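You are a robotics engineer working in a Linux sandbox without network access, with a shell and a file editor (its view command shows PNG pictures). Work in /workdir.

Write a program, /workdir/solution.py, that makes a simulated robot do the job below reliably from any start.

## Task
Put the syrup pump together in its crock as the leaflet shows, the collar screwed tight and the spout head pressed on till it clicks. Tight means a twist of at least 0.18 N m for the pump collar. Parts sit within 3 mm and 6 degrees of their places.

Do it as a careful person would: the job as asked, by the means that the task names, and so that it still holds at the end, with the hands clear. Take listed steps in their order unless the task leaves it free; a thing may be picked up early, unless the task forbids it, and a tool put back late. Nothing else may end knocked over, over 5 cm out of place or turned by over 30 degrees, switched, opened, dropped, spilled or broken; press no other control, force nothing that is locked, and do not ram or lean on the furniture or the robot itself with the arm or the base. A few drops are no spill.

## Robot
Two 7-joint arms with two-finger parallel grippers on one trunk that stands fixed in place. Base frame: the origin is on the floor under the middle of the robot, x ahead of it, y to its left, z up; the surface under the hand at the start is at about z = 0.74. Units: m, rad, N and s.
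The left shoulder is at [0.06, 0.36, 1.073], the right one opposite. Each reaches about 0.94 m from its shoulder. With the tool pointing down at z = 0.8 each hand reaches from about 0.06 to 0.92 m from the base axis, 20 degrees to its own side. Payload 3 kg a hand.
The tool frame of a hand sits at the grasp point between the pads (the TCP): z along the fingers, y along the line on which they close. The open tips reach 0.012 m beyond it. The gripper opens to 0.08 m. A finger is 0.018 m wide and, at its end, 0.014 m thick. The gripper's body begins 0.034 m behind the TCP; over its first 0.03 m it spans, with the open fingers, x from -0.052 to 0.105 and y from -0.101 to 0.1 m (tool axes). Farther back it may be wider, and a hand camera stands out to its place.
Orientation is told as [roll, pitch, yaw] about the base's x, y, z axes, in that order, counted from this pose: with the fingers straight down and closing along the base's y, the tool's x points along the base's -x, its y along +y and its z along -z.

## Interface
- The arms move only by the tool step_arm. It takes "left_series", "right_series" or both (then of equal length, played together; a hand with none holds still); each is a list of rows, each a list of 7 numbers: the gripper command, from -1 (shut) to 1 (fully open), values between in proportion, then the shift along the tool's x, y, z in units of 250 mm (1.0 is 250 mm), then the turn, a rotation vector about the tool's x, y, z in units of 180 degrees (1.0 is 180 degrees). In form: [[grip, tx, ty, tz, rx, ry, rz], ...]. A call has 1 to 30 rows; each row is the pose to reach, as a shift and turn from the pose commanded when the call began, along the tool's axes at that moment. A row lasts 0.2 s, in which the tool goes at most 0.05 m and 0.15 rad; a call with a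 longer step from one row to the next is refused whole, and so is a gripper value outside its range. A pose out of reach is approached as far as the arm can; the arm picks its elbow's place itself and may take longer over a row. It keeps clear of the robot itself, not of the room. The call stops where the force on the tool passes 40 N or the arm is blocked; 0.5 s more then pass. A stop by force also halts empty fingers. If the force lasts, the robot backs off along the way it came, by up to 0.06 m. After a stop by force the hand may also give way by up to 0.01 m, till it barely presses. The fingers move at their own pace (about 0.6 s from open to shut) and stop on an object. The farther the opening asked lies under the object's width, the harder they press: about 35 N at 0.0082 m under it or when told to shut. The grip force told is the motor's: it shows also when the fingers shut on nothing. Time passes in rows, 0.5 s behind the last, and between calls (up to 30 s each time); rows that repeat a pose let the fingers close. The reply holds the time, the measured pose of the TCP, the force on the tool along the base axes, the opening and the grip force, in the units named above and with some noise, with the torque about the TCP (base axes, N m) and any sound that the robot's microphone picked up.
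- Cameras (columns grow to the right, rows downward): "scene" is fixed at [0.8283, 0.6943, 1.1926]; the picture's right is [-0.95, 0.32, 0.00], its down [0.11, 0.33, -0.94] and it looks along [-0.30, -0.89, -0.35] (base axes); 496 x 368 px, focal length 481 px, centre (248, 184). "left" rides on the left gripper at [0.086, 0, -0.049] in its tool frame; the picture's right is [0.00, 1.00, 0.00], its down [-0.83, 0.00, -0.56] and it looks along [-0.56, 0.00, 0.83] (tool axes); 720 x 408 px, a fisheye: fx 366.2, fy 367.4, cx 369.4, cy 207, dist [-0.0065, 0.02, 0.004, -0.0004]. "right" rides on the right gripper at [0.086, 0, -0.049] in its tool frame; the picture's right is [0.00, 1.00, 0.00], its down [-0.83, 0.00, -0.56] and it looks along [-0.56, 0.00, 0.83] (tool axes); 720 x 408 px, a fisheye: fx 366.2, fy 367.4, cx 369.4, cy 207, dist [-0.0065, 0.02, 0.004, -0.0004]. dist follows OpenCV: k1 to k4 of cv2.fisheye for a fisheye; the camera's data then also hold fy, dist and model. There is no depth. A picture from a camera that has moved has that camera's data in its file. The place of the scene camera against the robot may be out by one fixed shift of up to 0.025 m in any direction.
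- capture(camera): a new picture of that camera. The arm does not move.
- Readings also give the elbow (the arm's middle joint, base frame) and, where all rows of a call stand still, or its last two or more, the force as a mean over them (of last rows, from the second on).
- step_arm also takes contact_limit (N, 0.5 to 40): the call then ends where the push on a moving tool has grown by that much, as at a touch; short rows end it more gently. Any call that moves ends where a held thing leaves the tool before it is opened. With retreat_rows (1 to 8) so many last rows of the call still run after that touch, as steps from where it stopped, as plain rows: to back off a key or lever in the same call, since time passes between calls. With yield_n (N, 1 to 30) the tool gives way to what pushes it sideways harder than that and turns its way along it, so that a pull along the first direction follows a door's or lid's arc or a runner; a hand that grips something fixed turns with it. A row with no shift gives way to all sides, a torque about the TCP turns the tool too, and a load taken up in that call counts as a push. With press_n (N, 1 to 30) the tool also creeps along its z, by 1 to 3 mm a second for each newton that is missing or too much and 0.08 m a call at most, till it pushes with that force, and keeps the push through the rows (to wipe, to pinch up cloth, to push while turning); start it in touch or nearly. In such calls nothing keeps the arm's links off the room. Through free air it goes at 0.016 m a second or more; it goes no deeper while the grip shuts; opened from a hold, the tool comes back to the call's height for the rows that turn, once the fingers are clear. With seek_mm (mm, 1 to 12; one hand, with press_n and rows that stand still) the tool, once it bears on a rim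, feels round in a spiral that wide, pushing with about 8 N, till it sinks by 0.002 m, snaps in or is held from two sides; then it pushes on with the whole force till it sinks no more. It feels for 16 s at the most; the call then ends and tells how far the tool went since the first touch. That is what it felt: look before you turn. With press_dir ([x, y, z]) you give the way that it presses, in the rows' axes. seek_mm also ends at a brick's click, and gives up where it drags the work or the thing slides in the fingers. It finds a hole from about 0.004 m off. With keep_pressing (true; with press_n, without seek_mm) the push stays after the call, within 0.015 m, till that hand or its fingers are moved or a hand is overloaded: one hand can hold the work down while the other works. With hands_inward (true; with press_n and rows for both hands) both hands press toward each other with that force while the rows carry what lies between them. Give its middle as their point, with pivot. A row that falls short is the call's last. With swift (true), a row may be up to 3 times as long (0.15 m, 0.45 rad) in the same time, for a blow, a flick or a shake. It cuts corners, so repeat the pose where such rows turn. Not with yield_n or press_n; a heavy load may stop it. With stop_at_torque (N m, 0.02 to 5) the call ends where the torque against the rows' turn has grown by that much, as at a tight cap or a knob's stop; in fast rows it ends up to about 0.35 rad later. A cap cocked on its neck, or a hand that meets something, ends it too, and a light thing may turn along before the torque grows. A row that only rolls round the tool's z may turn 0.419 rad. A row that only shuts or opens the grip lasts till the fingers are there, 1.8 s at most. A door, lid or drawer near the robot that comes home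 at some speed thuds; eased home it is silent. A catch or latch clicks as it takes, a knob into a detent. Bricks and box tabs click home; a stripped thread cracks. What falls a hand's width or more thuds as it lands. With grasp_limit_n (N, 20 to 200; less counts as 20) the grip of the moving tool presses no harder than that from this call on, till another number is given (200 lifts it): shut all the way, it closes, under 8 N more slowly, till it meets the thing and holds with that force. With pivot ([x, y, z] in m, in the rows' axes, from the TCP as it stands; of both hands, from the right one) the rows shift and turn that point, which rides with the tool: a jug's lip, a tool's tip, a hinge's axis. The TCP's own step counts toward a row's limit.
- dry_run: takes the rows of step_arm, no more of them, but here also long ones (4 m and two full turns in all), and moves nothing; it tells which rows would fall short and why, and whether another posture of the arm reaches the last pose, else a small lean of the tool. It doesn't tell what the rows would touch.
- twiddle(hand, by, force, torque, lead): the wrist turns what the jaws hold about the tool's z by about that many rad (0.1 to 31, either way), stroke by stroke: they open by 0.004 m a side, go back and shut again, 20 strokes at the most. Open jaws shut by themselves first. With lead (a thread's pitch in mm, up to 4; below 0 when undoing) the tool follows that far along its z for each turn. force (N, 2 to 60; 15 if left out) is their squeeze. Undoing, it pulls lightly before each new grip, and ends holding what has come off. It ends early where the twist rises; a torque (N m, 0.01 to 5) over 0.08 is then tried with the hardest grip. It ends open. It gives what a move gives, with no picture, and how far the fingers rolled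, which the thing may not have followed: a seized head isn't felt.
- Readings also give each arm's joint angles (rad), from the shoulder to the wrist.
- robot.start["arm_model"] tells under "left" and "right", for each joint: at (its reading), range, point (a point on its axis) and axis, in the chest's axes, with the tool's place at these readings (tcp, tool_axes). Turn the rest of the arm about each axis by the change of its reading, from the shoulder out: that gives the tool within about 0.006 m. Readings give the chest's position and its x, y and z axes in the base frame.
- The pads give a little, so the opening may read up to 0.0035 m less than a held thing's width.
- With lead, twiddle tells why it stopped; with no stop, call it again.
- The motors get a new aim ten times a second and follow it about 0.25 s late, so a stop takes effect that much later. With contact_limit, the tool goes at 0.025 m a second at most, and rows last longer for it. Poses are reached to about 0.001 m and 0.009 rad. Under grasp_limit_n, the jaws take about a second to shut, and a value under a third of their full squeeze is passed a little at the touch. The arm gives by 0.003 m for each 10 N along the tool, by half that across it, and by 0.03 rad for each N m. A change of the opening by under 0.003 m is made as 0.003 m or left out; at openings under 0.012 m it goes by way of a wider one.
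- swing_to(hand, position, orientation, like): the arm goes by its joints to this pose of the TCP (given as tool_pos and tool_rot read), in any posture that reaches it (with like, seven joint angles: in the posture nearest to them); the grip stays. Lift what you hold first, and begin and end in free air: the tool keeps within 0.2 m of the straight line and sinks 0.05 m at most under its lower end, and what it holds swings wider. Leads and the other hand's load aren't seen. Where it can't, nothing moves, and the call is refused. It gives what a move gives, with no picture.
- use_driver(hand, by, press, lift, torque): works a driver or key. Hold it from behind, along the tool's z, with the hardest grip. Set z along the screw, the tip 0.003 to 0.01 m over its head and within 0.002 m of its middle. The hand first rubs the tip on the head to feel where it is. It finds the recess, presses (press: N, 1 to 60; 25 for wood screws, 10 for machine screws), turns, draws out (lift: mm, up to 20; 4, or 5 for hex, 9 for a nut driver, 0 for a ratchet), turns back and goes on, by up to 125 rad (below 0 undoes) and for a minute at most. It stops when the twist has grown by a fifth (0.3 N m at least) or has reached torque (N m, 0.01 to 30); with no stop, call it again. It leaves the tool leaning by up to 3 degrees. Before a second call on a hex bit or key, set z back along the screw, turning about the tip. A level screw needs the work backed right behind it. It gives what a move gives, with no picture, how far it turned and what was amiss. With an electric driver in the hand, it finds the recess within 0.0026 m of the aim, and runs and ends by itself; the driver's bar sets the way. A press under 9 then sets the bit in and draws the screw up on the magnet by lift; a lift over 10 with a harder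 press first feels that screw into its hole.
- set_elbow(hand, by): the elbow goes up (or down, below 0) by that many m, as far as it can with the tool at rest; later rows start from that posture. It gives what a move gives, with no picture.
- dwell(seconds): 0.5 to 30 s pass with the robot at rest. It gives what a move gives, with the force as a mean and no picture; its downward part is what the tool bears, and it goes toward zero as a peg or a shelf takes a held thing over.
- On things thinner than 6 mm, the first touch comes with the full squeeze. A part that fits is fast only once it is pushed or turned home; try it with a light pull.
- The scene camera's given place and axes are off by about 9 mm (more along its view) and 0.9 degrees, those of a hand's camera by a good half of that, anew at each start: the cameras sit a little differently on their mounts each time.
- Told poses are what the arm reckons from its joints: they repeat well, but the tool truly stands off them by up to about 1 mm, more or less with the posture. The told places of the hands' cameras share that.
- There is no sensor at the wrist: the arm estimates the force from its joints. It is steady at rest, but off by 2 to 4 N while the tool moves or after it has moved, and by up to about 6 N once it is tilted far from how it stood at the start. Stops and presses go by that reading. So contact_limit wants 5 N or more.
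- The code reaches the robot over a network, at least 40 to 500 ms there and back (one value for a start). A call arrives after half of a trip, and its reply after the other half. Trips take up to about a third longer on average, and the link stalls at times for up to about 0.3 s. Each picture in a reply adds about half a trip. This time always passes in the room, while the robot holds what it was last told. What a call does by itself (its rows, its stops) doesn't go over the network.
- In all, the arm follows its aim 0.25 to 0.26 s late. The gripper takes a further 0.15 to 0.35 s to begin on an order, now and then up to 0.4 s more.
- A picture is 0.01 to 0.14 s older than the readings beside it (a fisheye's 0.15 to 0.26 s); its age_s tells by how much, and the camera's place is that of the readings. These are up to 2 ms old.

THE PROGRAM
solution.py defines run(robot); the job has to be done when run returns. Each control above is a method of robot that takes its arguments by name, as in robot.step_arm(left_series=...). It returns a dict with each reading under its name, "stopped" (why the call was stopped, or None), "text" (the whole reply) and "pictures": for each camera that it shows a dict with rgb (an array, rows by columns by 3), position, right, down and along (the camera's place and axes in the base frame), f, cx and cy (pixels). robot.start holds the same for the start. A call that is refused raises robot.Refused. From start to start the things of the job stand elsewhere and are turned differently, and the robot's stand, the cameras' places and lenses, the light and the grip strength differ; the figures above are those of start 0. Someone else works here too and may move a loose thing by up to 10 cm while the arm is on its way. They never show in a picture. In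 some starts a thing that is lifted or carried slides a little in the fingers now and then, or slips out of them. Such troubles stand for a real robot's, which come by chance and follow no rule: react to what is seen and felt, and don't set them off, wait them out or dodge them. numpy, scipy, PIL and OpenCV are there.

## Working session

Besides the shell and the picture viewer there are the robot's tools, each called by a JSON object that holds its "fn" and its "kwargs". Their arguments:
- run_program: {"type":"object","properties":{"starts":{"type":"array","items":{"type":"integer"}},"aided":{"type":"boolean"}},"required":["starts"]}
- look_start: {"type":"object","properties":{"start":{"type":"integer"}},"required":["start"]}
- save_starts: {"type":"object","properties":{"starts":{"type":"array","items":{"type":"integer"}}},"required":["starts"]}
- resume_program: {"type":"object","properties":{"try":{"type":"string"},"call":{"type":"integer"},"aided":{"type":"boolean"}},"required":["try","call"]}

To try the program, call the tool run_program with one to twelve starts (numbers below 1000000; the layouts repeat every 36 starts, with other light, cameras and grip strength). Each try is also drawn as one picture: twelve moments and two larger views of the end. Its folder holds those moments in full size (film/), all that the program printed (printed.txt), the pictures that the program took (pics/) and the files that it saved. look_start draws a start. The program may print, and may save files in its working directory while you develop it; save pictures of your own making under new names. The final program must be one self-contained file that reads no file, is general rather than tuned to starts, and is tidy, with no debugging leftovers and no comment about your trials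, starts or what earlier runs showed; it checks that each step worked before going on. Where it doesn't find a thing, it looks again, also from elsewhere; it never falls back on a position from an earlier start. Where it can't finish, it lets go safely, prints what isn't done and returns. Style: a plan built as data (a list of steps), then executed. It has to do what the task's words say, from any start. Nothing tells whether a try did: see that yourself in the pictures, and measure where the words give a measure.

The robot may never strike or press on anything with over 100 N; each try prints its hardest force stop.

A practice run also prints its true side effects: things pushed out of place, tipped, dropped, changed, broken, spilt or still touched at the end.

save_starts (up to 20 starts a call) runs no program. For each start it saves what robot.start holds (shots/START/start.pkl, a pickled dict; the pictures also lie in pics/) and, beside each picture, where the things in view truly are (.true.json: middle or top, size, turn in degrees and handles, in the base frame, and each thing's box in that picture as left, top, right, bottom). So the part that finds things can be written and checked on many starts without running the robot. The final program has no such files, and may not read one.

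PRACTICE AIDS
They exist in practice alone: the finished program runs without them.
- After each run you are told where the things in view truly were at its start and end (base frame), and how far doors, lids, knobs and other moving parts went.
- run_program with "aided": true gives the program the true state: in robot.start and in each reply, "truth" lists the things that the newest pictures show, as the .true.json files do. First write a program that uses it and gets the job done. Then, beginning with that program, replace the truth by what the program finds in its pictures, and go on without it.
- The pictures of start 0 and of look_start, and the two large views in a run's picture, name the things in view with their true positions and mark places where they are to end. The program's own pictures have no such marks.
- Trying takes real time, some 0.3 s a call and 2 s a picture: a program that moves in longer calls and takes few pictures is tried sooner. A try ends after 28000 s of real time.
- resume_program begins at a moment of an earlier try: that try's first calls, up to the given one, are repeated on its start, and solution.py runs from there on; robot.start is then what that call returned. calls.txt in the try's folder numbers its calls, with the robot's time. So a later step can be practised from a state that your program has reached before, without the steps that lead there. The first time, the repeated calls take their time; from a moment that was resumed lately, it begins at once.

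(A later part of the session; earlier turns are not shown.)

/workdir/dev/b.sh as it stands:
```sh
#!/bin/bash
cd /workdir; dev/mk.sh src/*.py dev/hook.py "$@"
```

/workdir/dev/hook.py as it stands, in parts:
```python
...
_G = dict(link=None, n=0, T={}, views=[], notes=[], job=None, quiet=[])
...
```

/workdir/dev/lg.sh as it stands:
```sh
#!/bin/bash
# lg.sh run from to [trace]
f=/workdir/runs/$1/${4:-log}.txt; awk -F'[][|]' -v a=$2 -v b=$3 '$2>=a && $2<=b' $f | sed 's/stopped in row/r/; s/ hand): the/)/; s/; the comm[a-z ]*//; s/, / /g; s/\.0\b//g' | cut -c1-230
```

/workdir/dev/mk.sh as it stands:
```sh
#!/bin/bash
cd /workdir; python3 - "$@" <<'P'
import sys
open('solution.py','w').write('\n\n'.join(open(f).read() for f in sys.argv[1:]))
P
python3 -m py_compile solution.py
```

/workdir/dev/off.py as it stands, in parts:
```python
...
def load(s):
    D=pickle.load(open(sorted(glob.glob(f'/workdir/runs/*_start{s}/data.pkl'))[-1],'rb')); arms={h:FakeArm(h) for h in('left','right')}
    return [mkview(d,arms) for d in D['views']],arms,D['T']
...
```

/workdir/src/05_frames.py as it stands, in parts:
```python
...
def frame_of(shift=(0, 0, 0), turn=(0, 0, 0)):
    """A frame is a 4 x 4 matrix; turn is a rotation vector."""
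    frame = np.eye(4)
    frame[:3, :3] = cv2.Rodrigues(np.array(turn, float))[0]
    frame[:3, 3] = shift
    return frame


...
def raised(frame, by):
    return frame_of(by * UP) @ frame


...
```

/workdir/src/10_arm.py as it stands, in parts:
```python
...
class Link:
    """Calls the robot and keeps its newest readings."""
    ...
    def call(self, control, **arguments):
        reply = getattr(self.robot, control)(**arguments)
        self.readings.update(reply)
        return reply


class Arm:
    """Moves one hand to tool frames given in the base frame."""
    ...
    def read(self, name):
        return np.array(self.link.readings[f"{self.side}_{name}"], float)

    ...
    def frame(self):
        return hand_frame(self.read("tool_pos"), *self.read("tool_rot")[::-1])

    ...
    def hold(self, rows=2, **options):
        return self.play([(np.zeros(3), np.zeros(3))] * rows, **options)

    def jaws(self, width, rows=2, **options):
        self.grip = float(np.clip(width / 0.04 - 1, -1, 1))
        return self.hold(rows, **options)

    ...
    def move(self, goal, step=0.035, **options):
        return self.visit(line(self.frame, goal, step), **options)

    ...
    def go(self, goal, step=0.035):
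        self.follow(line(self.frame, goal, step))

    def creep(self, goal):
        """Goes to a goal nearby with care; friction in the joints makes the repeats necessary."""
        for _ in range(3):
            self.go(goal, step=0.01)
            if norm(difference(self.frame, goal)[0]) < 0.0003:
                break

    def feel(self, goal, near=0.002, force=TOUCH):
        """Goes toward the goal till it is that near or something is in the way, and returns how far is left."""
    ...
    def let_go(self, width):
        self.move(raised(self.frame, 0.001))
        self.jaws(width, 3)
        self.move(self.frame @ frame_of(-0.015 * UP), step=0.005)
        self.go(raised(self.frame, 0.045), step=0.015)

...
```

```bash
cd /workdir; tail -8 runs/042_start11/calls.txt; cat > dev/x3.py <<'E'
def run(robot):
    link = Link(robot); _G['link'] = link
    link.readings['arm_model'] = _pk.load(open('/workdir/shots/11/start.pkl', 'rb'))['arm_model']
    arm = min((Arm(link, s) for s in ('left', 'right')), key=lambda a: a.frame[2, 3]); arm.grip = 0.058 / 0.04 - 1
    arm.hold(1); rng = np.random.default_rng(1)
    def st():
        t = _G['T']['neck seal']; d = (np.array(t['centre']) - arm.frame[:3, 3]) @ arm.frame[:3, :3] * 1e3
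        return f"(tip{(arm.frame[2, 3] - 0.768) * 1e3:.1f} w{arm.opening * 1e3:.1f} g{arm.read('gripper_force'):.1f} z{(t['centre'][2] - 0.759) * 1e3:.0f} xy{d[0]:.0f},{d[1]:.0f} t{t['tilt']} r{(_G['T']['valve rest']['centre'][2] - 0.75) * 1e3:.0f})"
    home = arm.frame
    global note
    note = lambda *a, **k: None
    for tips, width in TRIALS:
        t = _G['T']['neck seal']
        if t['tilt'] > 3 or t['centre'][2] > 0.7605: print('not seated', t['centre'], t['tilt']); break
        post = np.array(t['centre'][:2])
        g = home.copy(); g[:3, 3] = [*(post + rng.uniform(-0.0005, 0.0005, 2)), 0.768]
        arm.creep(raised(g, 0.012)); arm.creep(raised(g, tips / 1e3)); s = f'{tips} {width}: '
        arm.jaws(width / 1e3, 4, grasp_limit_n=20); s += st()
        for z in (4, 6, 9, 14):
            arm.move(raised(g, z / 1e3), step=0.0004); s += st()
        arm.hold(10); s += st()
        if len(_G['views']) < 3: link.call('capture', camera=arm.side)
        print(s)
        t = _G['T']['neck seal']
        if t['centre'][2] > 0.7625:
            if 15 < t['tilt'] < 165: break
            f = frame_of((*(post - t['centre'][:2]), 0.7648 - t['centre'][2])) @ arm.frame
            arm.creep(f); arm.jaws(0.038, 3)
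        arm.jaws(0.058, 4)
TRIALS = [(0.5, 34), (0.5, 36), (0.5, 32), (1.5, 34), (1.5, 30), (1.5, 26)]
E
dev/b.sh dev/x3.py
```

```text
128 172.5 s step_arm
129 176.8 s step_arm
130 177.7 s step_arm
131 178.5 s step_arm
132 179.4 s step_arm
133 181.8 s step_arm
134 184.8 s step_arm
135 186.0 s step_arm
```

{"fn": "resume_program", "kwargs": {"try": "042_start11", "call": 132, "aided": true}}

```text
start 11: the program ran to its end; ended at 203 s after 15 calls; force stops 0; side effects: none; picture: runs/043_start11/film.png
truly, at the start (base frame, m): neck seal middle [0.552, 0.03, 0.759], turned -120.0 degrees; pump barrel middle [0.744, 0.281, 0.796], turned -80.0 degrees; valve ball middle [0.493, 0.186, 0.748], turned -55.0 degrees; pump spring middle [0.579, 0.251, 0.765], turned 97.0 degrees; pump plunger middle [0.547, -0.06, 0.779], turned -84.0 degrees; portion ring middle [0.452, 0.065, 0.747], turned -145.0 degrees; pump collar middle [0.465, -0.169, 0.752], turned 163.0 degrees; spout head middle [0.53, -0.338, 0.755], turned 81.0 degrees; syrup crock middle [0.65, -0.1, 0.809], turned -90.0 degrees; valve rest middle [0.568, 0.058, 0.75], turned -120.0 degrees; drying block middle [0.67, 0.105, 0.765], turned -90.0 degrees; syrup pump leaflet middle [0.924, -0.182, 0.873], turned -80.0 degrees; teal muesli card middle [0.512, 0.415, 0.771], turned -90.0 degrees; orange granola card middle [0.468, 0.415, 0.771], turned -90.0 degrees; card holder middle [0.49, 0.415, 0.751], turned -90.0 degrees; hopper seal middle [0.608, 0.416, 0.747], turned -90.0 degrees
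truly, at the end (base frame, m): neck seal middle [0.55, 0.035, 0.76], turned -130.0 degrees; pump barrel middle [0.744, 0.281, 0.796], turned -80.0 degrees; valve ball middle [0.493, 0.186, 0.748], turned -55.0 degrees; pump spring middle [0.579, 0.251, 0.765], turned 97.0 degrees; pump plunger middle [0.547, -0.06, 0.779], turned -84.0 degrees; portion ring middle [0.452, 0.065, 0.747], turned -145.0 degrees; pump collar middle [0.465, -0.169, 0.752], turned 163.0 degrees; spout head middle [0.53, -0.338, 0.755], turned 81.0 degrees; valve rest middle [0.571, 0.057, 0.75], turned -123.0 degrees; drying block middle [0.67, 0.105, 0.765], turned -90.0 degrees; syrup crock middle [0.65, -0.1, 0.809], turned -90.0 degrees; orange granola card middle [0.468, 0.415, 0.771], turned -90.0 degrees; teal muesli card middle [0.512, 0.415, 0.771], turned -90.0 degrees; wheel knob middle [0.5, 0.528, 0.75], turned -90.0 degrees; card holder middle [0.49, 0.415, 0.751], turned -90.0 degrees; hopper seal middle [0.608, 0.416, 0.747], turned -90.0 degrees
0.5 34: (tip0.9 w39.3 g18.1 z0 xy1,0 t0 r0)(tip3.8 w35.0 g5.8 z3 xy0,1 t8 r0)(tip5.6 w37.2 g13.7 z3 xy0,1 t8 r0)(tip6.5 w33.7 g0.5 z4 xy-1,1 t6 r0)(tip14.5 w33.3 g0.0 z1 xy-4,4 t19 r0)(tip14.4 w33.3 g0.2 z1 xy-4,4 t19 r0)
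not seated [0.55, 0.035, 0.76] 19
```

```bash
cd /workdir; dev/lg.sh 043_start11 0 30 trace; dev/lg.sh 043_start11 0 30; ls runs/043_start11/pics | tail -3; python3 - <<'E'
import cv2,glob,numpy as np
f=sorted(glob.glob('/workdir/runs/043_start11/pics/*right.png'))
ims=[cv2.resize(cv2.imread(x)[100:340,240:500],None,fx=3,fy=3,interpolation=cv2.INTER_CUBIC) for x in f[-2:]]
cv2.imwrite('/workdir/pics/a.png',np.hstack(ims))
E
```

```text
[1|180.2] step_arm 1  r [0.5518 0.0296 0.7689] [0 0.002 1.178] [0.3 -0.4 -0.2] 0.058 0.1 Mz 0.1  
[2|181.3] step_arm 2  r [0.5516 0.0296 0.7813] [0 0.002 1.178] [0.2 1.4 0] 0.058 0.1 Mz -0.03  
[3|182.2] step_arm 1  r [0.5525 0.0308 0.7794] [0 0.002 1.178] [-0.6 0.1 0.3] 0.058 0.1 Mz -0.02  
[4|183] step_arm 1  r [0.552 0.0303 0.7799] [0 0.002 1.178] [-0.8 0.3 -0.2] 0.058 0 Mz -0.01  
[5|184.1] step_arm 2  r [0.5522 0.0302 0.7684] [0 0.002 1.178] [-0.5 0.2 0.3] 0.058 0 Mz 0.13  
[6|185] step_arm 1  r [0.5522 0.0302 0.7686] [0 0.002 1.178] [-0.5 0.3 0.3] 0.058 0 Mz 0.13  
[7|185.8] step_arm 1  r [0.5517 0.0314 0.7688] [0 0.002 1.178] [-0.3 0 0.3] 0.058 0 Mz 0.14  
[8|188.3] step_arm 4 grasp_limit_n=20 r [0.5519 0.031 0.7689] [0.004 -0.004 1.18] [-0.6 -0.5 -0.4] 0.0393 18.1 Mz 0.14  
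[9|190.7] step_arm 8  r [0.5516 0.0301 0.7718] [0 0.002 1.18] [-0.2 0.2 -0.3] 0.035 5.8 Mz 0.09 r 8 (right) held thing left the tool; 
[10|192.6] step_arm 6  r [0.5516 0.03 0.7736] [0 0.002 1.18] [-0.9 0.8 -0.3] 0.0372 13.7 Mz 0.09  
[11|193.7] step_arm 9  r [0.5523 0.0312 0.7745] [0 0.002 1.18] [-0.7 0.8 -0.8] 0.0337 0.5 Mz 0.07 r 4 (right) held thing left the tool; 
[12|198.4] step_arm 19  r [0.5519 0.0304 0.7825] [0 0.002 1.18] [-0.7 -0.7 -0.7] 0.0333 0 Mz -0.04  
[13|201.1] step_arm 10  r [0.5519 0.0303 0.7824] [0 0.002 1.18] [-0.7 -0.7 -0.6] 0.0333 0.2 Mz -0.03  
[15|203.2] step_arm 4  r [0.5519 0.0303 0.7824] [0 0.002 1.18] [-0.7 -0.7 -0.6] 0.0585 0 Mz -0.03  
178_right.json
178_right.pngawk: fatal: cannot open file `/workdir/runs/043_start11/log.txt' for reading: No such file or directory
```

View /workdir/pics/a.png

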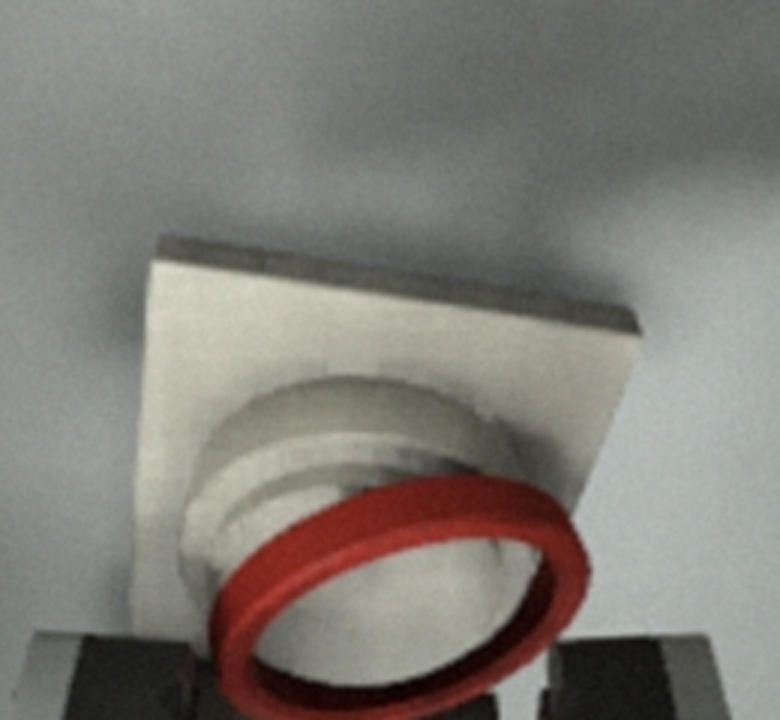

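```bash
cd /workdir; cat > dev/x3.py <<'E'
def run(robot):
    link = Link(robot); _G['link'] = link
    link.readings['arm_model'] = _pk.load(open('/workdir/shots/11/start.pkl', 'rb'))['arm_model']
    arm = min((Arm(link, s) for s in ('left', 'right')), key=lambda a: a.frame[2, 3]); arm.grip = 0.058 / 0.04 - 1
    arm.hold(1); rng = np.random.default_rng(1)
    def st():
        t = _G['T']['neck seal']; d = (np.array(t['centre']) - arm.frame[:3, 3]) @ arm.frame[:3, :3] * 1e3
        return f"(tip{(arm.frame[2, 3] - 0.768) * 1e3:.1f} w{arm.opening * 1e3:.1f} g{arm.read('gripper_force'):.0f} z{(t['centre'][2] - 0.759) * 1e3:.0f} xy{d[0]:.0f},{d[1]:.0f} t{t['tilt']} r{(_G['T']['valve rest']['centre'][2] - 0.75) * 1e3:.0f})"
    home = arm.frame
    global note
    note = lambda *a, **k: None
    for press, width, limit in TRIALS:
        t = _G['T']['neck seal']
        if t['tilt'] > 3 or t['centre'][2] > 0.7605: print('not seated', t['centre'], t['tilt']); break
        post = np.array(t['centre'][:2])
        g = home.copy(); g[:3, 3] = [*(post + rng.uniform(-0.0005, 0.0005, 2)), 0.768]
        arm.go(raised(arm.frame, 0.012)); g = g @ frame_of((0, 0.017, 0)); arm.jaws(0.016)
        arm.creep(raised(g, 0.012)); arm.feel(raised(g, 0.002), 0.001); s = f'{press} {width} {limit}: ' + st()
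        if press: arm.press(press, 4); s += st()
        arm.jaws(width / 1e3, 4, grasp_limit_n=limit); s += st()
        if len(_G['views']) < 3: link.call('capture', camera=arm.side)
        g = arm.frame
        for z in (3, 6, 10):
            arm.move(raised(g, z / 1e3), step=0.0004); s += st()
        arm.hold(10); s += st()
        if len(_G['views']) < 3: link.call('capture', camera=arm.side)
        print(s)
        t = _G['T']['neck seal']
        if t['centre'][2] > 0.7625:
            if 15 < t['tilt'] < 165: break
            f = frame_of((*(post - t['centre'][:2]), 0.760 - t['centre'][2])) @ arm.frame
            arm.creep(raised(f, 0.008)); arm.feel(f, 0.001)
        arm.jaws(0.012, 4)
TRIALS = [(0, 0, 20), (3, 0, 20), (3, 0, 40), (0, 0, 40)]
E
dev/b.sh dev/x3.py
```

```text
(no output)
```

{"fn": "resume_program", "kwargs": {"try": "042_start11", "call": 132, "aided": true}}

```text
start 11: the program ran to its end; ended at 274 s after 58 calls; force stops 2, the hardest at 67 N; side effects: none; picture: runs/044_start11/film.png
truly, at the start (base frame, m): neck seal middle [0.552, 0.03, 0.759], turned -120.0 degrees; pump barrel middle [0.744, 0.281, 0.796], turned -80.0 degrees; valve ball middle [0.493, 0.186, 0.748], turned -55.0 degrees; pump spring middle [0.579, 0.251, 0.765], turned 97.0 degrees; pump plunger middle [0.547, -0.06, 0.779], turned -84.0 degrees; portion ring middle [0.452, 0.065, 0.747], turned -145.0 degrees; pump collar middle [0.465, -0.169, 0.752], turned 163.0 degrees; spout head middle [0.53, -0.338, 0.755], turned 81.0 degrees; syrup crock middle [0.65, -0.1, 0.809], turned -90.0 degrees; valve rest middle [0.568, 0.058, 0.75], turned -120.0 degrees; drying block middle [0.67, 0.105, 0.765], turned -90.0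 degrees; syrup pump leaflet middle [0.924, -0.182, 0.873], turned -80.0 degrees; teal muesli card middle [0.512, 0.415, 0.771], turned -90.0 degrees; orange granola card middle [0.468, 0.415, 0.771], turned -90.0 degrees; card holder middle [0.49, 0.415, 0.751], turned -90.0 degrees; hopper seal middle [0.608, 0.416, 0.747], turned -90.0 degrees
truly, at the end (base frame, m): neck seal middle [0.549, 0.033, 0.759], turned -100.0 degrees; pump barrel middle [0.744, 0.281, 0.796], turned -80.0 degrees; valve ball middle [0.493, 0.186, 0.748], turned -55.0 degrees; pump spring middle [0.579, 0.251, 0.765], turned 97.0 degrees; pump plunger middle [0.547, -0.06, 0.779], turned -84.0 degrees; portion ring middle [0.452, 0.065, 0.747], turned -145.0 degrees; pump collar middle [0.465, -0.169, 0.752], turned 163.0 degrees; spout head middle [0.53, -0.338, 0.755], turned 81.0 degrees; valve rest middle [0.565, 0.06, 0.75], turned -121.0 degrees; drying block middle [0.67, 0.105, 0.765], turned -90.0 degrees; syrup crock middle [0.65, -0.1, 0.809], turned -90.0 degrees; orange granola card middle [0.468, 0.415, 0.771], turned -90.0 degrees; teal muesli card middle [0.512, 0.415, 0.771], turned -90.0 degrees; card holder middle [0.49, 0.415, 0.751], turned -90.0 degrees; hopper seal middle [0.608, 0.416, 0.747], turned -90.0 degrees; wheel knob middle [0.5, 0.528, 0.75], turned -90.0 degrees
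0 0 20: (tip5.4 w16.2 g0 z0 xy1,-18 t0 r0)(tip6.2 w0.0 g9 z0 xy0,-15 t0 r0)(tip8.4 w0.0 g9 z0 xy0,-15 t0 r0)(tip11.3 w0.0 g8 z0 xy1,-15 t0 r0)(tip16.4 w0.0 g9 z0 xy0,-15 t0 r0)(tip16.3 w0.0 g9 z0 xy0,-15 t0 r0)
3 0 20: (tip5.3 w16.0 g0 z0 xy0,-17 t0 r0)(tip5.3 w16.0 g0 z0 xy1,-17 t0 r0)(tip6.3 w0.0 g18 z0 xy-0,-17 t0 r0)(tip6.3 w0.0 g18 z0 xy-1,-17 t0 r0)(tip12.0 w0.0 g18 z0 xy1,-16 t0 r0)(tip16.2 w0.0 g18 z0 xy1,-16 t0 r0)(tip16.2 w0.0 g18 z0 xy1,-16 t0 r0)
3 0 40: (tip5.2 w16.0 g0 z0 xy0,-17 t0 r0)(tip5.1 w16.0 g0 z0 xy-0,-17 t0 r0)(tip6.3 w0.0 g26 z0 xy1,-16 t0 r0)(tip8.4 w0.0 g27 z0 xy1,-15 t0 r0)(tip12.0 w0.0 g26 z0 xy1,-17 t0 r0)(tip16.4 w0.0 g27 z0 xy1,-16 t0 r0)(tip16.3 w0.0 g27 z0 xy1,-16 t0 r0)
0 0 40: (tip5.4 w16.0 g0 z0 xy0,-17 t0 r0)(tip6.6 w0.0 g4 z0 xy-1,-16 t0 r0)(tip10.2 w0.0 g26 z0 xy-1,-16 t0 r0)(tip12.3 w0.0 g27 z0 xy-1,-16 t0 r0)(tip16.1 w0.0 g27 z0 xy-1,-16 t0 r0)(tip16.1 w0.0 g26 z0 xy-1,-16 t0 r0)
```

```bash
cd /workdir; cat > dev/x3.py <<'E'
def run(robot):
    link = Link(robot); _G['link'] = link
    link.readings['arm_model'] = _pk.load(open('/workdir/shots/11/start.pkl', 'rb'))['arm_model']
    arm = min((Arm(link, s) for s in ('left', 'right')), key=lambda a: a.frame[2, 3]); arm.grip = 0.058 / 0.04 - 1
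    arm.hold(1); rng = np.random.default_rng(SEED)
    def st():
        t = _G['T']['neck seal']; d = (np.array(t['centre']) - arm.frame[:3, 3]) @ arm.frame[:3, :3] * 1e3
        return f"({(arm.frame[2, 3] - 0.768) * 1e3:.1f} w{arm.opening * 1e3:.0f} g{arm.read('gripper_force'):.0f} z{(t['centre'][2] - 0.759) * 1e3:.0f} t{t['tilt']} r{(_G['T']['valve rest']['centre'][2] - 0.75) * 1e3:.0f})"
    home = arm.frame
    global note
    note = lambda *a, **k: None
    def postxy():
        r = _G['T']['valve rest']; return np.array(r['centre'][:2]) + Rotation.from_euler('z', r['yaw'], degrees=True).apply([0.032, 0, 0])[:2]
    for tips in TRIALS:
        t = _G['T']['neck seal']
        if 3 < t['tilt'] < 177 or t['centre'][2] > 0.7605: print('not seated', t['centre'], t['tilt']); break
        post = np.array(t['centre'][:2]); off = post - postxy()
        g = home.copy(); g[:3, 3] = [*(post + rng.uniform(-0.0005, 0.0005, 2)), 0.768]
        arm.creep(raised(g, tips / 1e3)); s = f'{tips}: '
        arm.jaws(0.0275, 4, grasp_limit_n=20)
        for z in (2.5, 3.5, 4.5, 5.5, 6.5):
            arm.move(raised(g, (tips + z) / 1e3), step=0.0003); arm.hold(2); s += st()
            if arm.opening < 0.032: break
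        arm.jaws(0.031, 3); s += ' ease' + st()
        arm.creep(raised(g, 0.0058)); s += st()
        arm.jaws(0, 4); s += ' shut' + st()
        if arm.opening < 0.024: arm.move(raised(g, 0.016), step=0.002); s += st()
        print(s)
        t = _G['T']['neck seal']
        if t['centre'][2] > 0.7625:
            if 25 < t['tilt'] < 155: break
            f = frame_of((*(postxy() + off - t['centre'][:2]), 0.7648 - t['centre'][2])) @ arm.frame
            arm.creep(f); arm.jaws(0.03, 3); arm.jaws(0.036, 3); arm.jaws(0.041, 3)
        arm.jaws(0.058, 4)
TRIALS = [-0.5, 0, -1, 0.5] * 3; SEED = 1
E
dev/b.sh dev/x3.py
```

```text
(no output)
```

{"fn": "resume_program", "kwargs": {"try": "042_start11", "call": 132, "aided": true}}

```text
start 11: the program ran to its end; ended at 207 s after 19 calls; force stops 0; side effects: none; picture: runs/045_start11/film.png
truly, at the start (base frame, m): neck seal middle [0.552, 0.03, 0.759], turned -120.0 degrees; pump barrel middle [0.744, 0.281, 0.796], turned -80.0 degrees; valve ball middle [0.493, 0.186, 0.748], turned -55.0 degrees; pump spring middle [0.579, 0.251, 0.765], turned 97.0 degrees; pump plunger middle [0.547, -0.06, 0.779], turned -84.0 degrees; portion ring middle [0.452, 0.065, 0.747], turned -145.0 degrees; pump collar middle [0.465, -0.169, 0.752], turned 163.0 degrees; spout head middle [0.53, -0.338, 0.755], turned 81.0 degrees; syrup crock middle [0.65, -0.1, 0.809], turned -90.0 degrees; valve rest middle [0.568, 0.058, 0.75], turned -120.0 degrees; drying block middle [0.67, 0.105, 0.765], turned -90.0 degrees; syrup pump leaflet middle [0.924, -0.182, 0.873], turned -80.0 degrees; teal muesli card middle [0.512, 0.415, 0.771], turned -90.0 degrees; orange granola card middle [0.468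, 0.415, 0.771], turned -90.0 degrees; card holder middle [0.49, 0.415, 0.751], turned -90.0 degrees; hopper seal middle [0.608, 0.416, 0.747], turned -90.0 degrees
truly, at the end (base frame, m): neck seal middle [0.552, 0.031, 0.761], turned -127.0 degrees; pump barrel middle [0.744, 0.281, 0.796], turned -80.0 degrees; valve ball middle [0.493, 0.186, 0.748], turned -55.0 degrees; pump spring middle [0.579, 0.251, 0.765], turned 97.0 degrees; pump plunger middle [0.547, -0.06, 0.779], turned -84.0 degrees; portion ring middle [0.452, 0.065, 0.747], turned -145.0 degrees; pump collar middle [0.465, -0.169, 0.752], turned 163.0 degrees; spout head middle [0.53, -0.338, 0.755], turned 81.0 degrees; valve rest middle [0.569, 0.058, 0.75], turned -118.0 degrees; drying block middle [0.67, 0.105, 0.765], turned -90.0 degrees; syrup crock middle [0.65, -0.1, 0.809], turned -90.0 degrees; orange granola card middle [0.468, 0.415, 0.771], turned -90.0 degrees; teal muesli card middle [0.512, 0.415, 0.771], turned -90.0 degrees; wheel knob middle [0.5, 0.528, 0.75], turned -90.0 degrees; card holder middle [0.49, 0.415, 0.751], turned -90.0 degrees; hopper seal middle [0.608, 0.416, 0.747], turned -90.0 degrees
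-0.5: (2.2 w39 g22 z2 t1 r0)(2.8 w39 g22 z2 t7 r0)(3.9 w39 g21 z3 t7 r0)(4.7 w39 g23 z3 t8 r0)(5.6 w39 g22 z3 t6 r0) ease(5.7 w39 g22 z3 t6 r0)(5.9 w39 g22 z3 t7 r0) shut(6.0 w39 g22 z3 t7 r0)
not seated [0.552, 0.031, 0.761] 7
```

```bash
cd /workdir; dev/lg.sh 041_start11 138 160 trace | cut -c1-150 | tail -14; cat > dev/x4.py <<'E'
def run(robot):
    link = Link(robot); _G['link'] = link
    link.readings['arm_model'] = _pk.load(open('/workdir/shots/11/start.pkl', 'rb'))['arm_model']
    arm = Arm(link, 'right'); arm.grip = 0.058 / 0.04 - 1
    arm.hold(1); rng = np.random.default_rng(1)
    def st():
        t = _G['T']['neck seal']; d = (np.array(t['centre']) - arm.frame[:3, 3]) @ arm.frame[:3, :3] * 1e3
        return f"({(arm.frame[2, 3] - 0.752) * 1e3:.1f} w{arm.opening * 1e3:.1f} g{arm.read('gripper_force'):.1f} z{(t['centre'][2] - 0.743) * 1e3:.0f} xy{d[0]:.0f},{d[1]:.0f} t{t['tilt']})"
    home = arm.frame
    global note
    note = lambda *a, **k: None
    for width in (39, 37, 34, 30, 26, 22, 0):
        t = _G['T']['neck seal']
        g = home.copy(); g[:3, 3] = [*t['centre'][:2], 0.752]
        arm.creep(raised(g, 0.012)); arm.creep(raised(g, 0.0008)); s = f'{width}: '
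        arm.jaws(width / 1e3, 4, grasp_limit_n=20); s += st()
        arm.move(raised(g, 0.008), step=0.001); s += st()
        arm.hold(20); s += st(); link.call('capture', camera='right')
        arm.move(raised(g, 0.001), step=0.002)
        arm.jaws(0.058, 4); print(s)
    arm.go(raised(arm.frame, 0.012)); arm.jaws(0, 4)
    for dx, dy in [(0, 0), (1, 0), (0, 1), (2, 0), (0, 2), (-2, -2)]:
        t = _G['T']['neck seal']
        g = home.copy(); g[:3, 3] = [*t['centre'][:2], 0.752]; g = g @ frame_of((dx / 1e3, dy / 1e3, 0))
        arm.creep(raised(g, 0.012)); arm.feel(raised(g, 0.002)); arm.creep(raised(g, 0.002)); s = f'in {dx} {dy}: ' + st()
        arm.jaws(0.02, 4); s += st()
        arm.move(raised(g, 0.012), step=0.002); arm.hold(5); s += st()
        arm.feel(raised(g, 0.002), 0.001); arm.let_go(0); s += st(); print(s)
E
dev/b.sh dev/x4.py
```

```text
[141|212.4] step_arm 3  r [0.5348 -0.2454 0.7559] [-0.002 0 1.835] [-0.1 -0.3 -0.4] 0.0578 0 Mz 0.21   T [0.534 -0.244 0.743] 0 -89
[142|214.3] step_arm 3  r [0.5345 -0.2455 0.7708] [0 0.002 1.835] [0 -0.2 -0.9] 0.0578 0.2 Mz 0.07   T [0.534 -0.244 0.743] 0 -89
[143|215.9] step_arm 4  r [0.5345 -0.2456 0.8153] [0 0 1.833] [0 0.8 0.3] 0.0578 0.1 Mz 0.1   T [0.534 -0.244 0.743] 0 -89
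[144|218.7] step_arm 9  r [0.5338 -0.2448 1.1003] [-0.002 0 1.835] [0.2 0.2 -0.2] 0.0578 0.1 Mz 0.06   T [0.534 -0.244 0.743] 0 -89
[145|220.2] swing_to 0  r [0.5349 -0.2455 1.1] [-0.002 0 2.037] [-0.2 -0.2 -0.4] 0.0578 0.1 Mz -0.24   T [0.534 -0.244 0.743] 0 -89
[146|222.4] step_arm 7  r [0.535 -0.2456 0.8899] [0 0 2.033] [-1 0.6 -0.1] 0.0578 0.1 Mz 0.02   T [0.534 -0.244 0.743] 0 -89
[149|226.8] step_arm 7  r [0.5352 -0.2457 1.1005] [-0.002 0 2.033] [-0.3 -0.7 -0.2] 0.0578 0 Mz -0.1   T [0.534 -0.244 0.743] 0 -89
[150|229.7] swing_to 0  r [0.535 -0.2455 1.0998] [0 0 0.737] [-0.1 -0.9 -0.7] 0.0578 0.1 Mz -0.17   T [0.534 -0.244 0.743] 0 -89
[151|231.8] step_arm 6  r [0.5346 -0.2449 0.8906] [-0.002 0 0.738] [-0.4 0.4 0.2] 0.0578 0.1 Mz -0.09   T [0.534 -0.244 0.743] 0 -89
[154|236.2] step_arm 6  r [0.5342 -0.2454 1.1004] [0 -0.002 0.738] [-0.6 0.4 0.2] 0.0578 0.1 Mz -0.16   T [0.534 -0.244 0.743] 0 -89
[155|239.1] swing_to 0  r [0.535 -0.245 1.1] [-0.002 -0.002 -0.562] [0.4 -0.1 -1.4] 0.0578 0 Mz -0.16   T [0.534 -0.244 0.743] 0 -89
[156|241.4] step_arm 7  r [0.5347 -0.245 0.8898] [0.005 0.002 -0.56] [-0.7 0.2 0.8] 0.0578 0.1 Mz 0.06   T [0.534 -0.244 0.743] 0 -89
[159|248] step_arm 6  r [0.5347 -0.2447 1.1005] [0.005 0 -0.56] [-0.4 -0.3 -0.6] 0.0578 0.2 Mz -0.1   T [0.534 -0.244 0.743] 0 -89
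[160|252.6] swing_to 0  r [0.5185 -0.2505 1.1002] [-0.021 -0.042 1.964] [-0.7 0.8 -0.7] 0.0578 0 Mz -0.09   T [0.534 -0.244 0.743] 0 -89
```

{"fn": "resume_program", "kwargs": {"try": "041_start11", "call": 142, "aided": true}}

```text
start 11: the program ran to its end; ended at 493 s after 172 calls; force stops 1, the hardest at 40 N; side effects: none; picture: runs/046_start11/film.png
truly, at the start (base frame, m): neck seal middle [0.552, 0.03, 0.759], turned -120.0 degrees; pump barrel middle [0.744, 0.281, 0.796], turned -80.0 degrees; valve ball middle [0.493, 0.186, 0.748], turned -55.0 degrees; pump spring middle [0.579, 0.251, 0.765], turned 97.0 degrees; pump plunger middle [0.547, -0.06, 0.779], turned -84.0 degrees; portion ring middle [0.452, 0.065, 0.747], turned -145.0 degrees; pump collar middle [0.465, -0.169, 0.752], turned 163.0 degrees; spout head middle [0.53, -0.338, 0.755], turned 81.0 degrees; syrup crock middle [0.65, -0.1, 0.809], turned -90.0 degrees; valve rest middle [0.568, 0.058, 0.75], turned -120.0 degrees; drying block middle [0.67, 0.105, 0.765], turned -90.0 degrees; syrup pump leaflet middle [0.924, -0.182, 0.873], turned -80.0 degrees; teal muesli card middle [0.512, 0.415, 0.771], turned -90.0 degrees; orange granola card middle [0.468, 0.415, 0.771], turned -90.0 degrees; card holder middle [0.49, 0.415, 0.751], turned -90.0 degrees; hopper seal middle [0.608, 0.416, 0.747], turned -90.0 degrees
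truly, at the end (base frame, m): neck seal middle [0.528, -0.246, 0.743], turned -88.0 degrees; valve ball middle [0.493, 0.186, 0.748], turned -55.0 degrees; pump spring middle [0.579, 0.251, 0.765], turned 97.0 degrees; pump plunger middle [0.547, -0.06, 0.779], turned -84.0 degrees; portion ring middle [0.452, 0.065, 0.747], turned -145.0 degrees; pump collar middle [0.465, -0.169, 0.752], turned 163.0 degrees; spout head middle [0.53, -0.338, 0.755], turned 81.0 degrees; syrup crock middle [0.65, -0.1, 0.809], turned -90.0 degrees; valve rest middle [0.579, 0.059, 0.75], turned -138.0 degrees; orange granola card middle [0.468, 0.415, 0.771], turned -90.0 degrees; teal muesli card middle [0.512, 0.415, 0.771], turned -90.0 degrees; syrup pump leaflet middle [0.924, -0.182, 0.873], turned -80.0 degrees; wheel knob middle [0.5, 0.528, 0.75], turned -90.0 degrees; card holder middle [0.49, 0.415, 0.751], turned -90.0 degrees; drying block middle [0.672, 0.105, 0.765], turned -89.0 degrees; paddle wheel middle [0.499, 0.61, 0.759], turned -90.0 degrees
39: (1.3 w39.8 g0.0 z0 xy1,0 t0)(7.9 w39.8 g0.0 z0 xy-0,0 t0)(7.9 w39.8 g0.1 z0 xy-0,0 t0)
37: (0.5 w35.4 g0.8 z0 xy-0,0 t0)(7.9 w36.6 g0.1 z0 xy0,0 t0)(7.8 w36.6 g0.1 z0 xy0,0 t0)
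34: (0.8 w33.8 g1.2 z0 xy1,-0 t0)(8.1 w33.5 g0.0 z0 xy-0,-1 t0)(8.1 w33.5 g0.0 z0 xy-0,-1 t0)
30: (1.0 w29.9 g0.3 z0 xy0,-0 t0)(8.0 w29.8 g0.1 z0 xy1,0 t0)(8.0 w29.8 g0.0 z0 xy1,0 t0)
26: (0.8 w26.2 g2.5 z0 xy-0,-0 t0)(7.9 w25.8 g1.1 z8 xy0,1 t16)(8.0 w25.8 g1.0 z8 xy0,1 t16)
22: (0.5 w22.6 g1.8 z0 xy-0,-0 t0)(8.4 w22.6 g2.1 z8 xy0,0 t1)(8.3 w22.6 g1.9 z8 xy0,0 t1)
0: (0.9 w17.7 g17.5 z0 xy-0,-0 t0)(7.5 w17.7 g18.1 z7 xy-1,0 t0)(7.5 w17.7 g18.4 z7 xy-1,0 t0)
in 0 0: (2.2 w0.0 g14.1 z0 xy-0,0 t0)(2.0 w3.1 g0.2 z0 xy1,0 t0)(11.9 w3.2 g0.0 z10 xy0,0 t0)(63.3 w0.0 g23.1 z0 xy0,-0 t0)
in 1 0: (2.3 w0.0 g23.8 z0 xy-1,1 t0)(2.2 w3.1 g0.1 z0 xy-0,1 t0)(11.3 w3.2 g0.1 z9 xy-0,-0 t0)(63.2 w0.0 g26.0 z0 xy0,0 t0)
in 0 1: (1.9 w0.0 g26.3 z0 xy-1,0 t0)(1.8 w3.2 g0.0 z0 xy-1,-0 t0)(12.2 w3.4 g0.0 z10 xy-2,-0 t0)(63.4 w0.0 g26.9 z0 xy-0,-1 t0)
in 2 0: (2.0 w0.0 g26.4 z0 xy-1,-0 t0)(2.0 w3.2 g0.1 z0 xy-2,-0 t0)(12.1 w3.4 g0.0 z10 xy-3,-0 t0)(62.9 w0.0 g26.9 z0 xy-2,0 t0)
in 0 2: (0.5 w0.0 g26.3 z0 xy1,0 t0)(0.5 w3.2 g0.0 z0 xy2,0 t0)(11.3 w3.4 g0.1 z11 xy1,0 t0)(62.6 w0.0 g26.3 z0 xy-0,-0 t0)
in -2 -2: (4.5 w0.0 g26.6 z0 xy3,2 t0)(6.4 w20.1 g0.1 z0 xy2,4 t0)(6.2 w19.9 g0.1 z0 xy2,4 t0)(67.4 w0.0 g0.1 z0 xy1,2 t0)
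```

```bash
cd /workdir; python3 - <<'E'
import cv2,glob,numpy as np
f=sorted(glob.glob('/workdir/runs/046_start11/pics/*right.png'))[-7:]
ims=[cv2.resize(cv2.imread(x)[180:408,255:485],None,fx=1.7,fy=1.7,interpolation=cv2.INTER_CUBIC) for x in f]; ims.append(ims[0]*0)
cv2.imwrite('/workdir/pics/a.png',np.vstack([np.hstack(ims[:4]),np.hstack(ims[4:])]))
E
```

```text
(no output)
```

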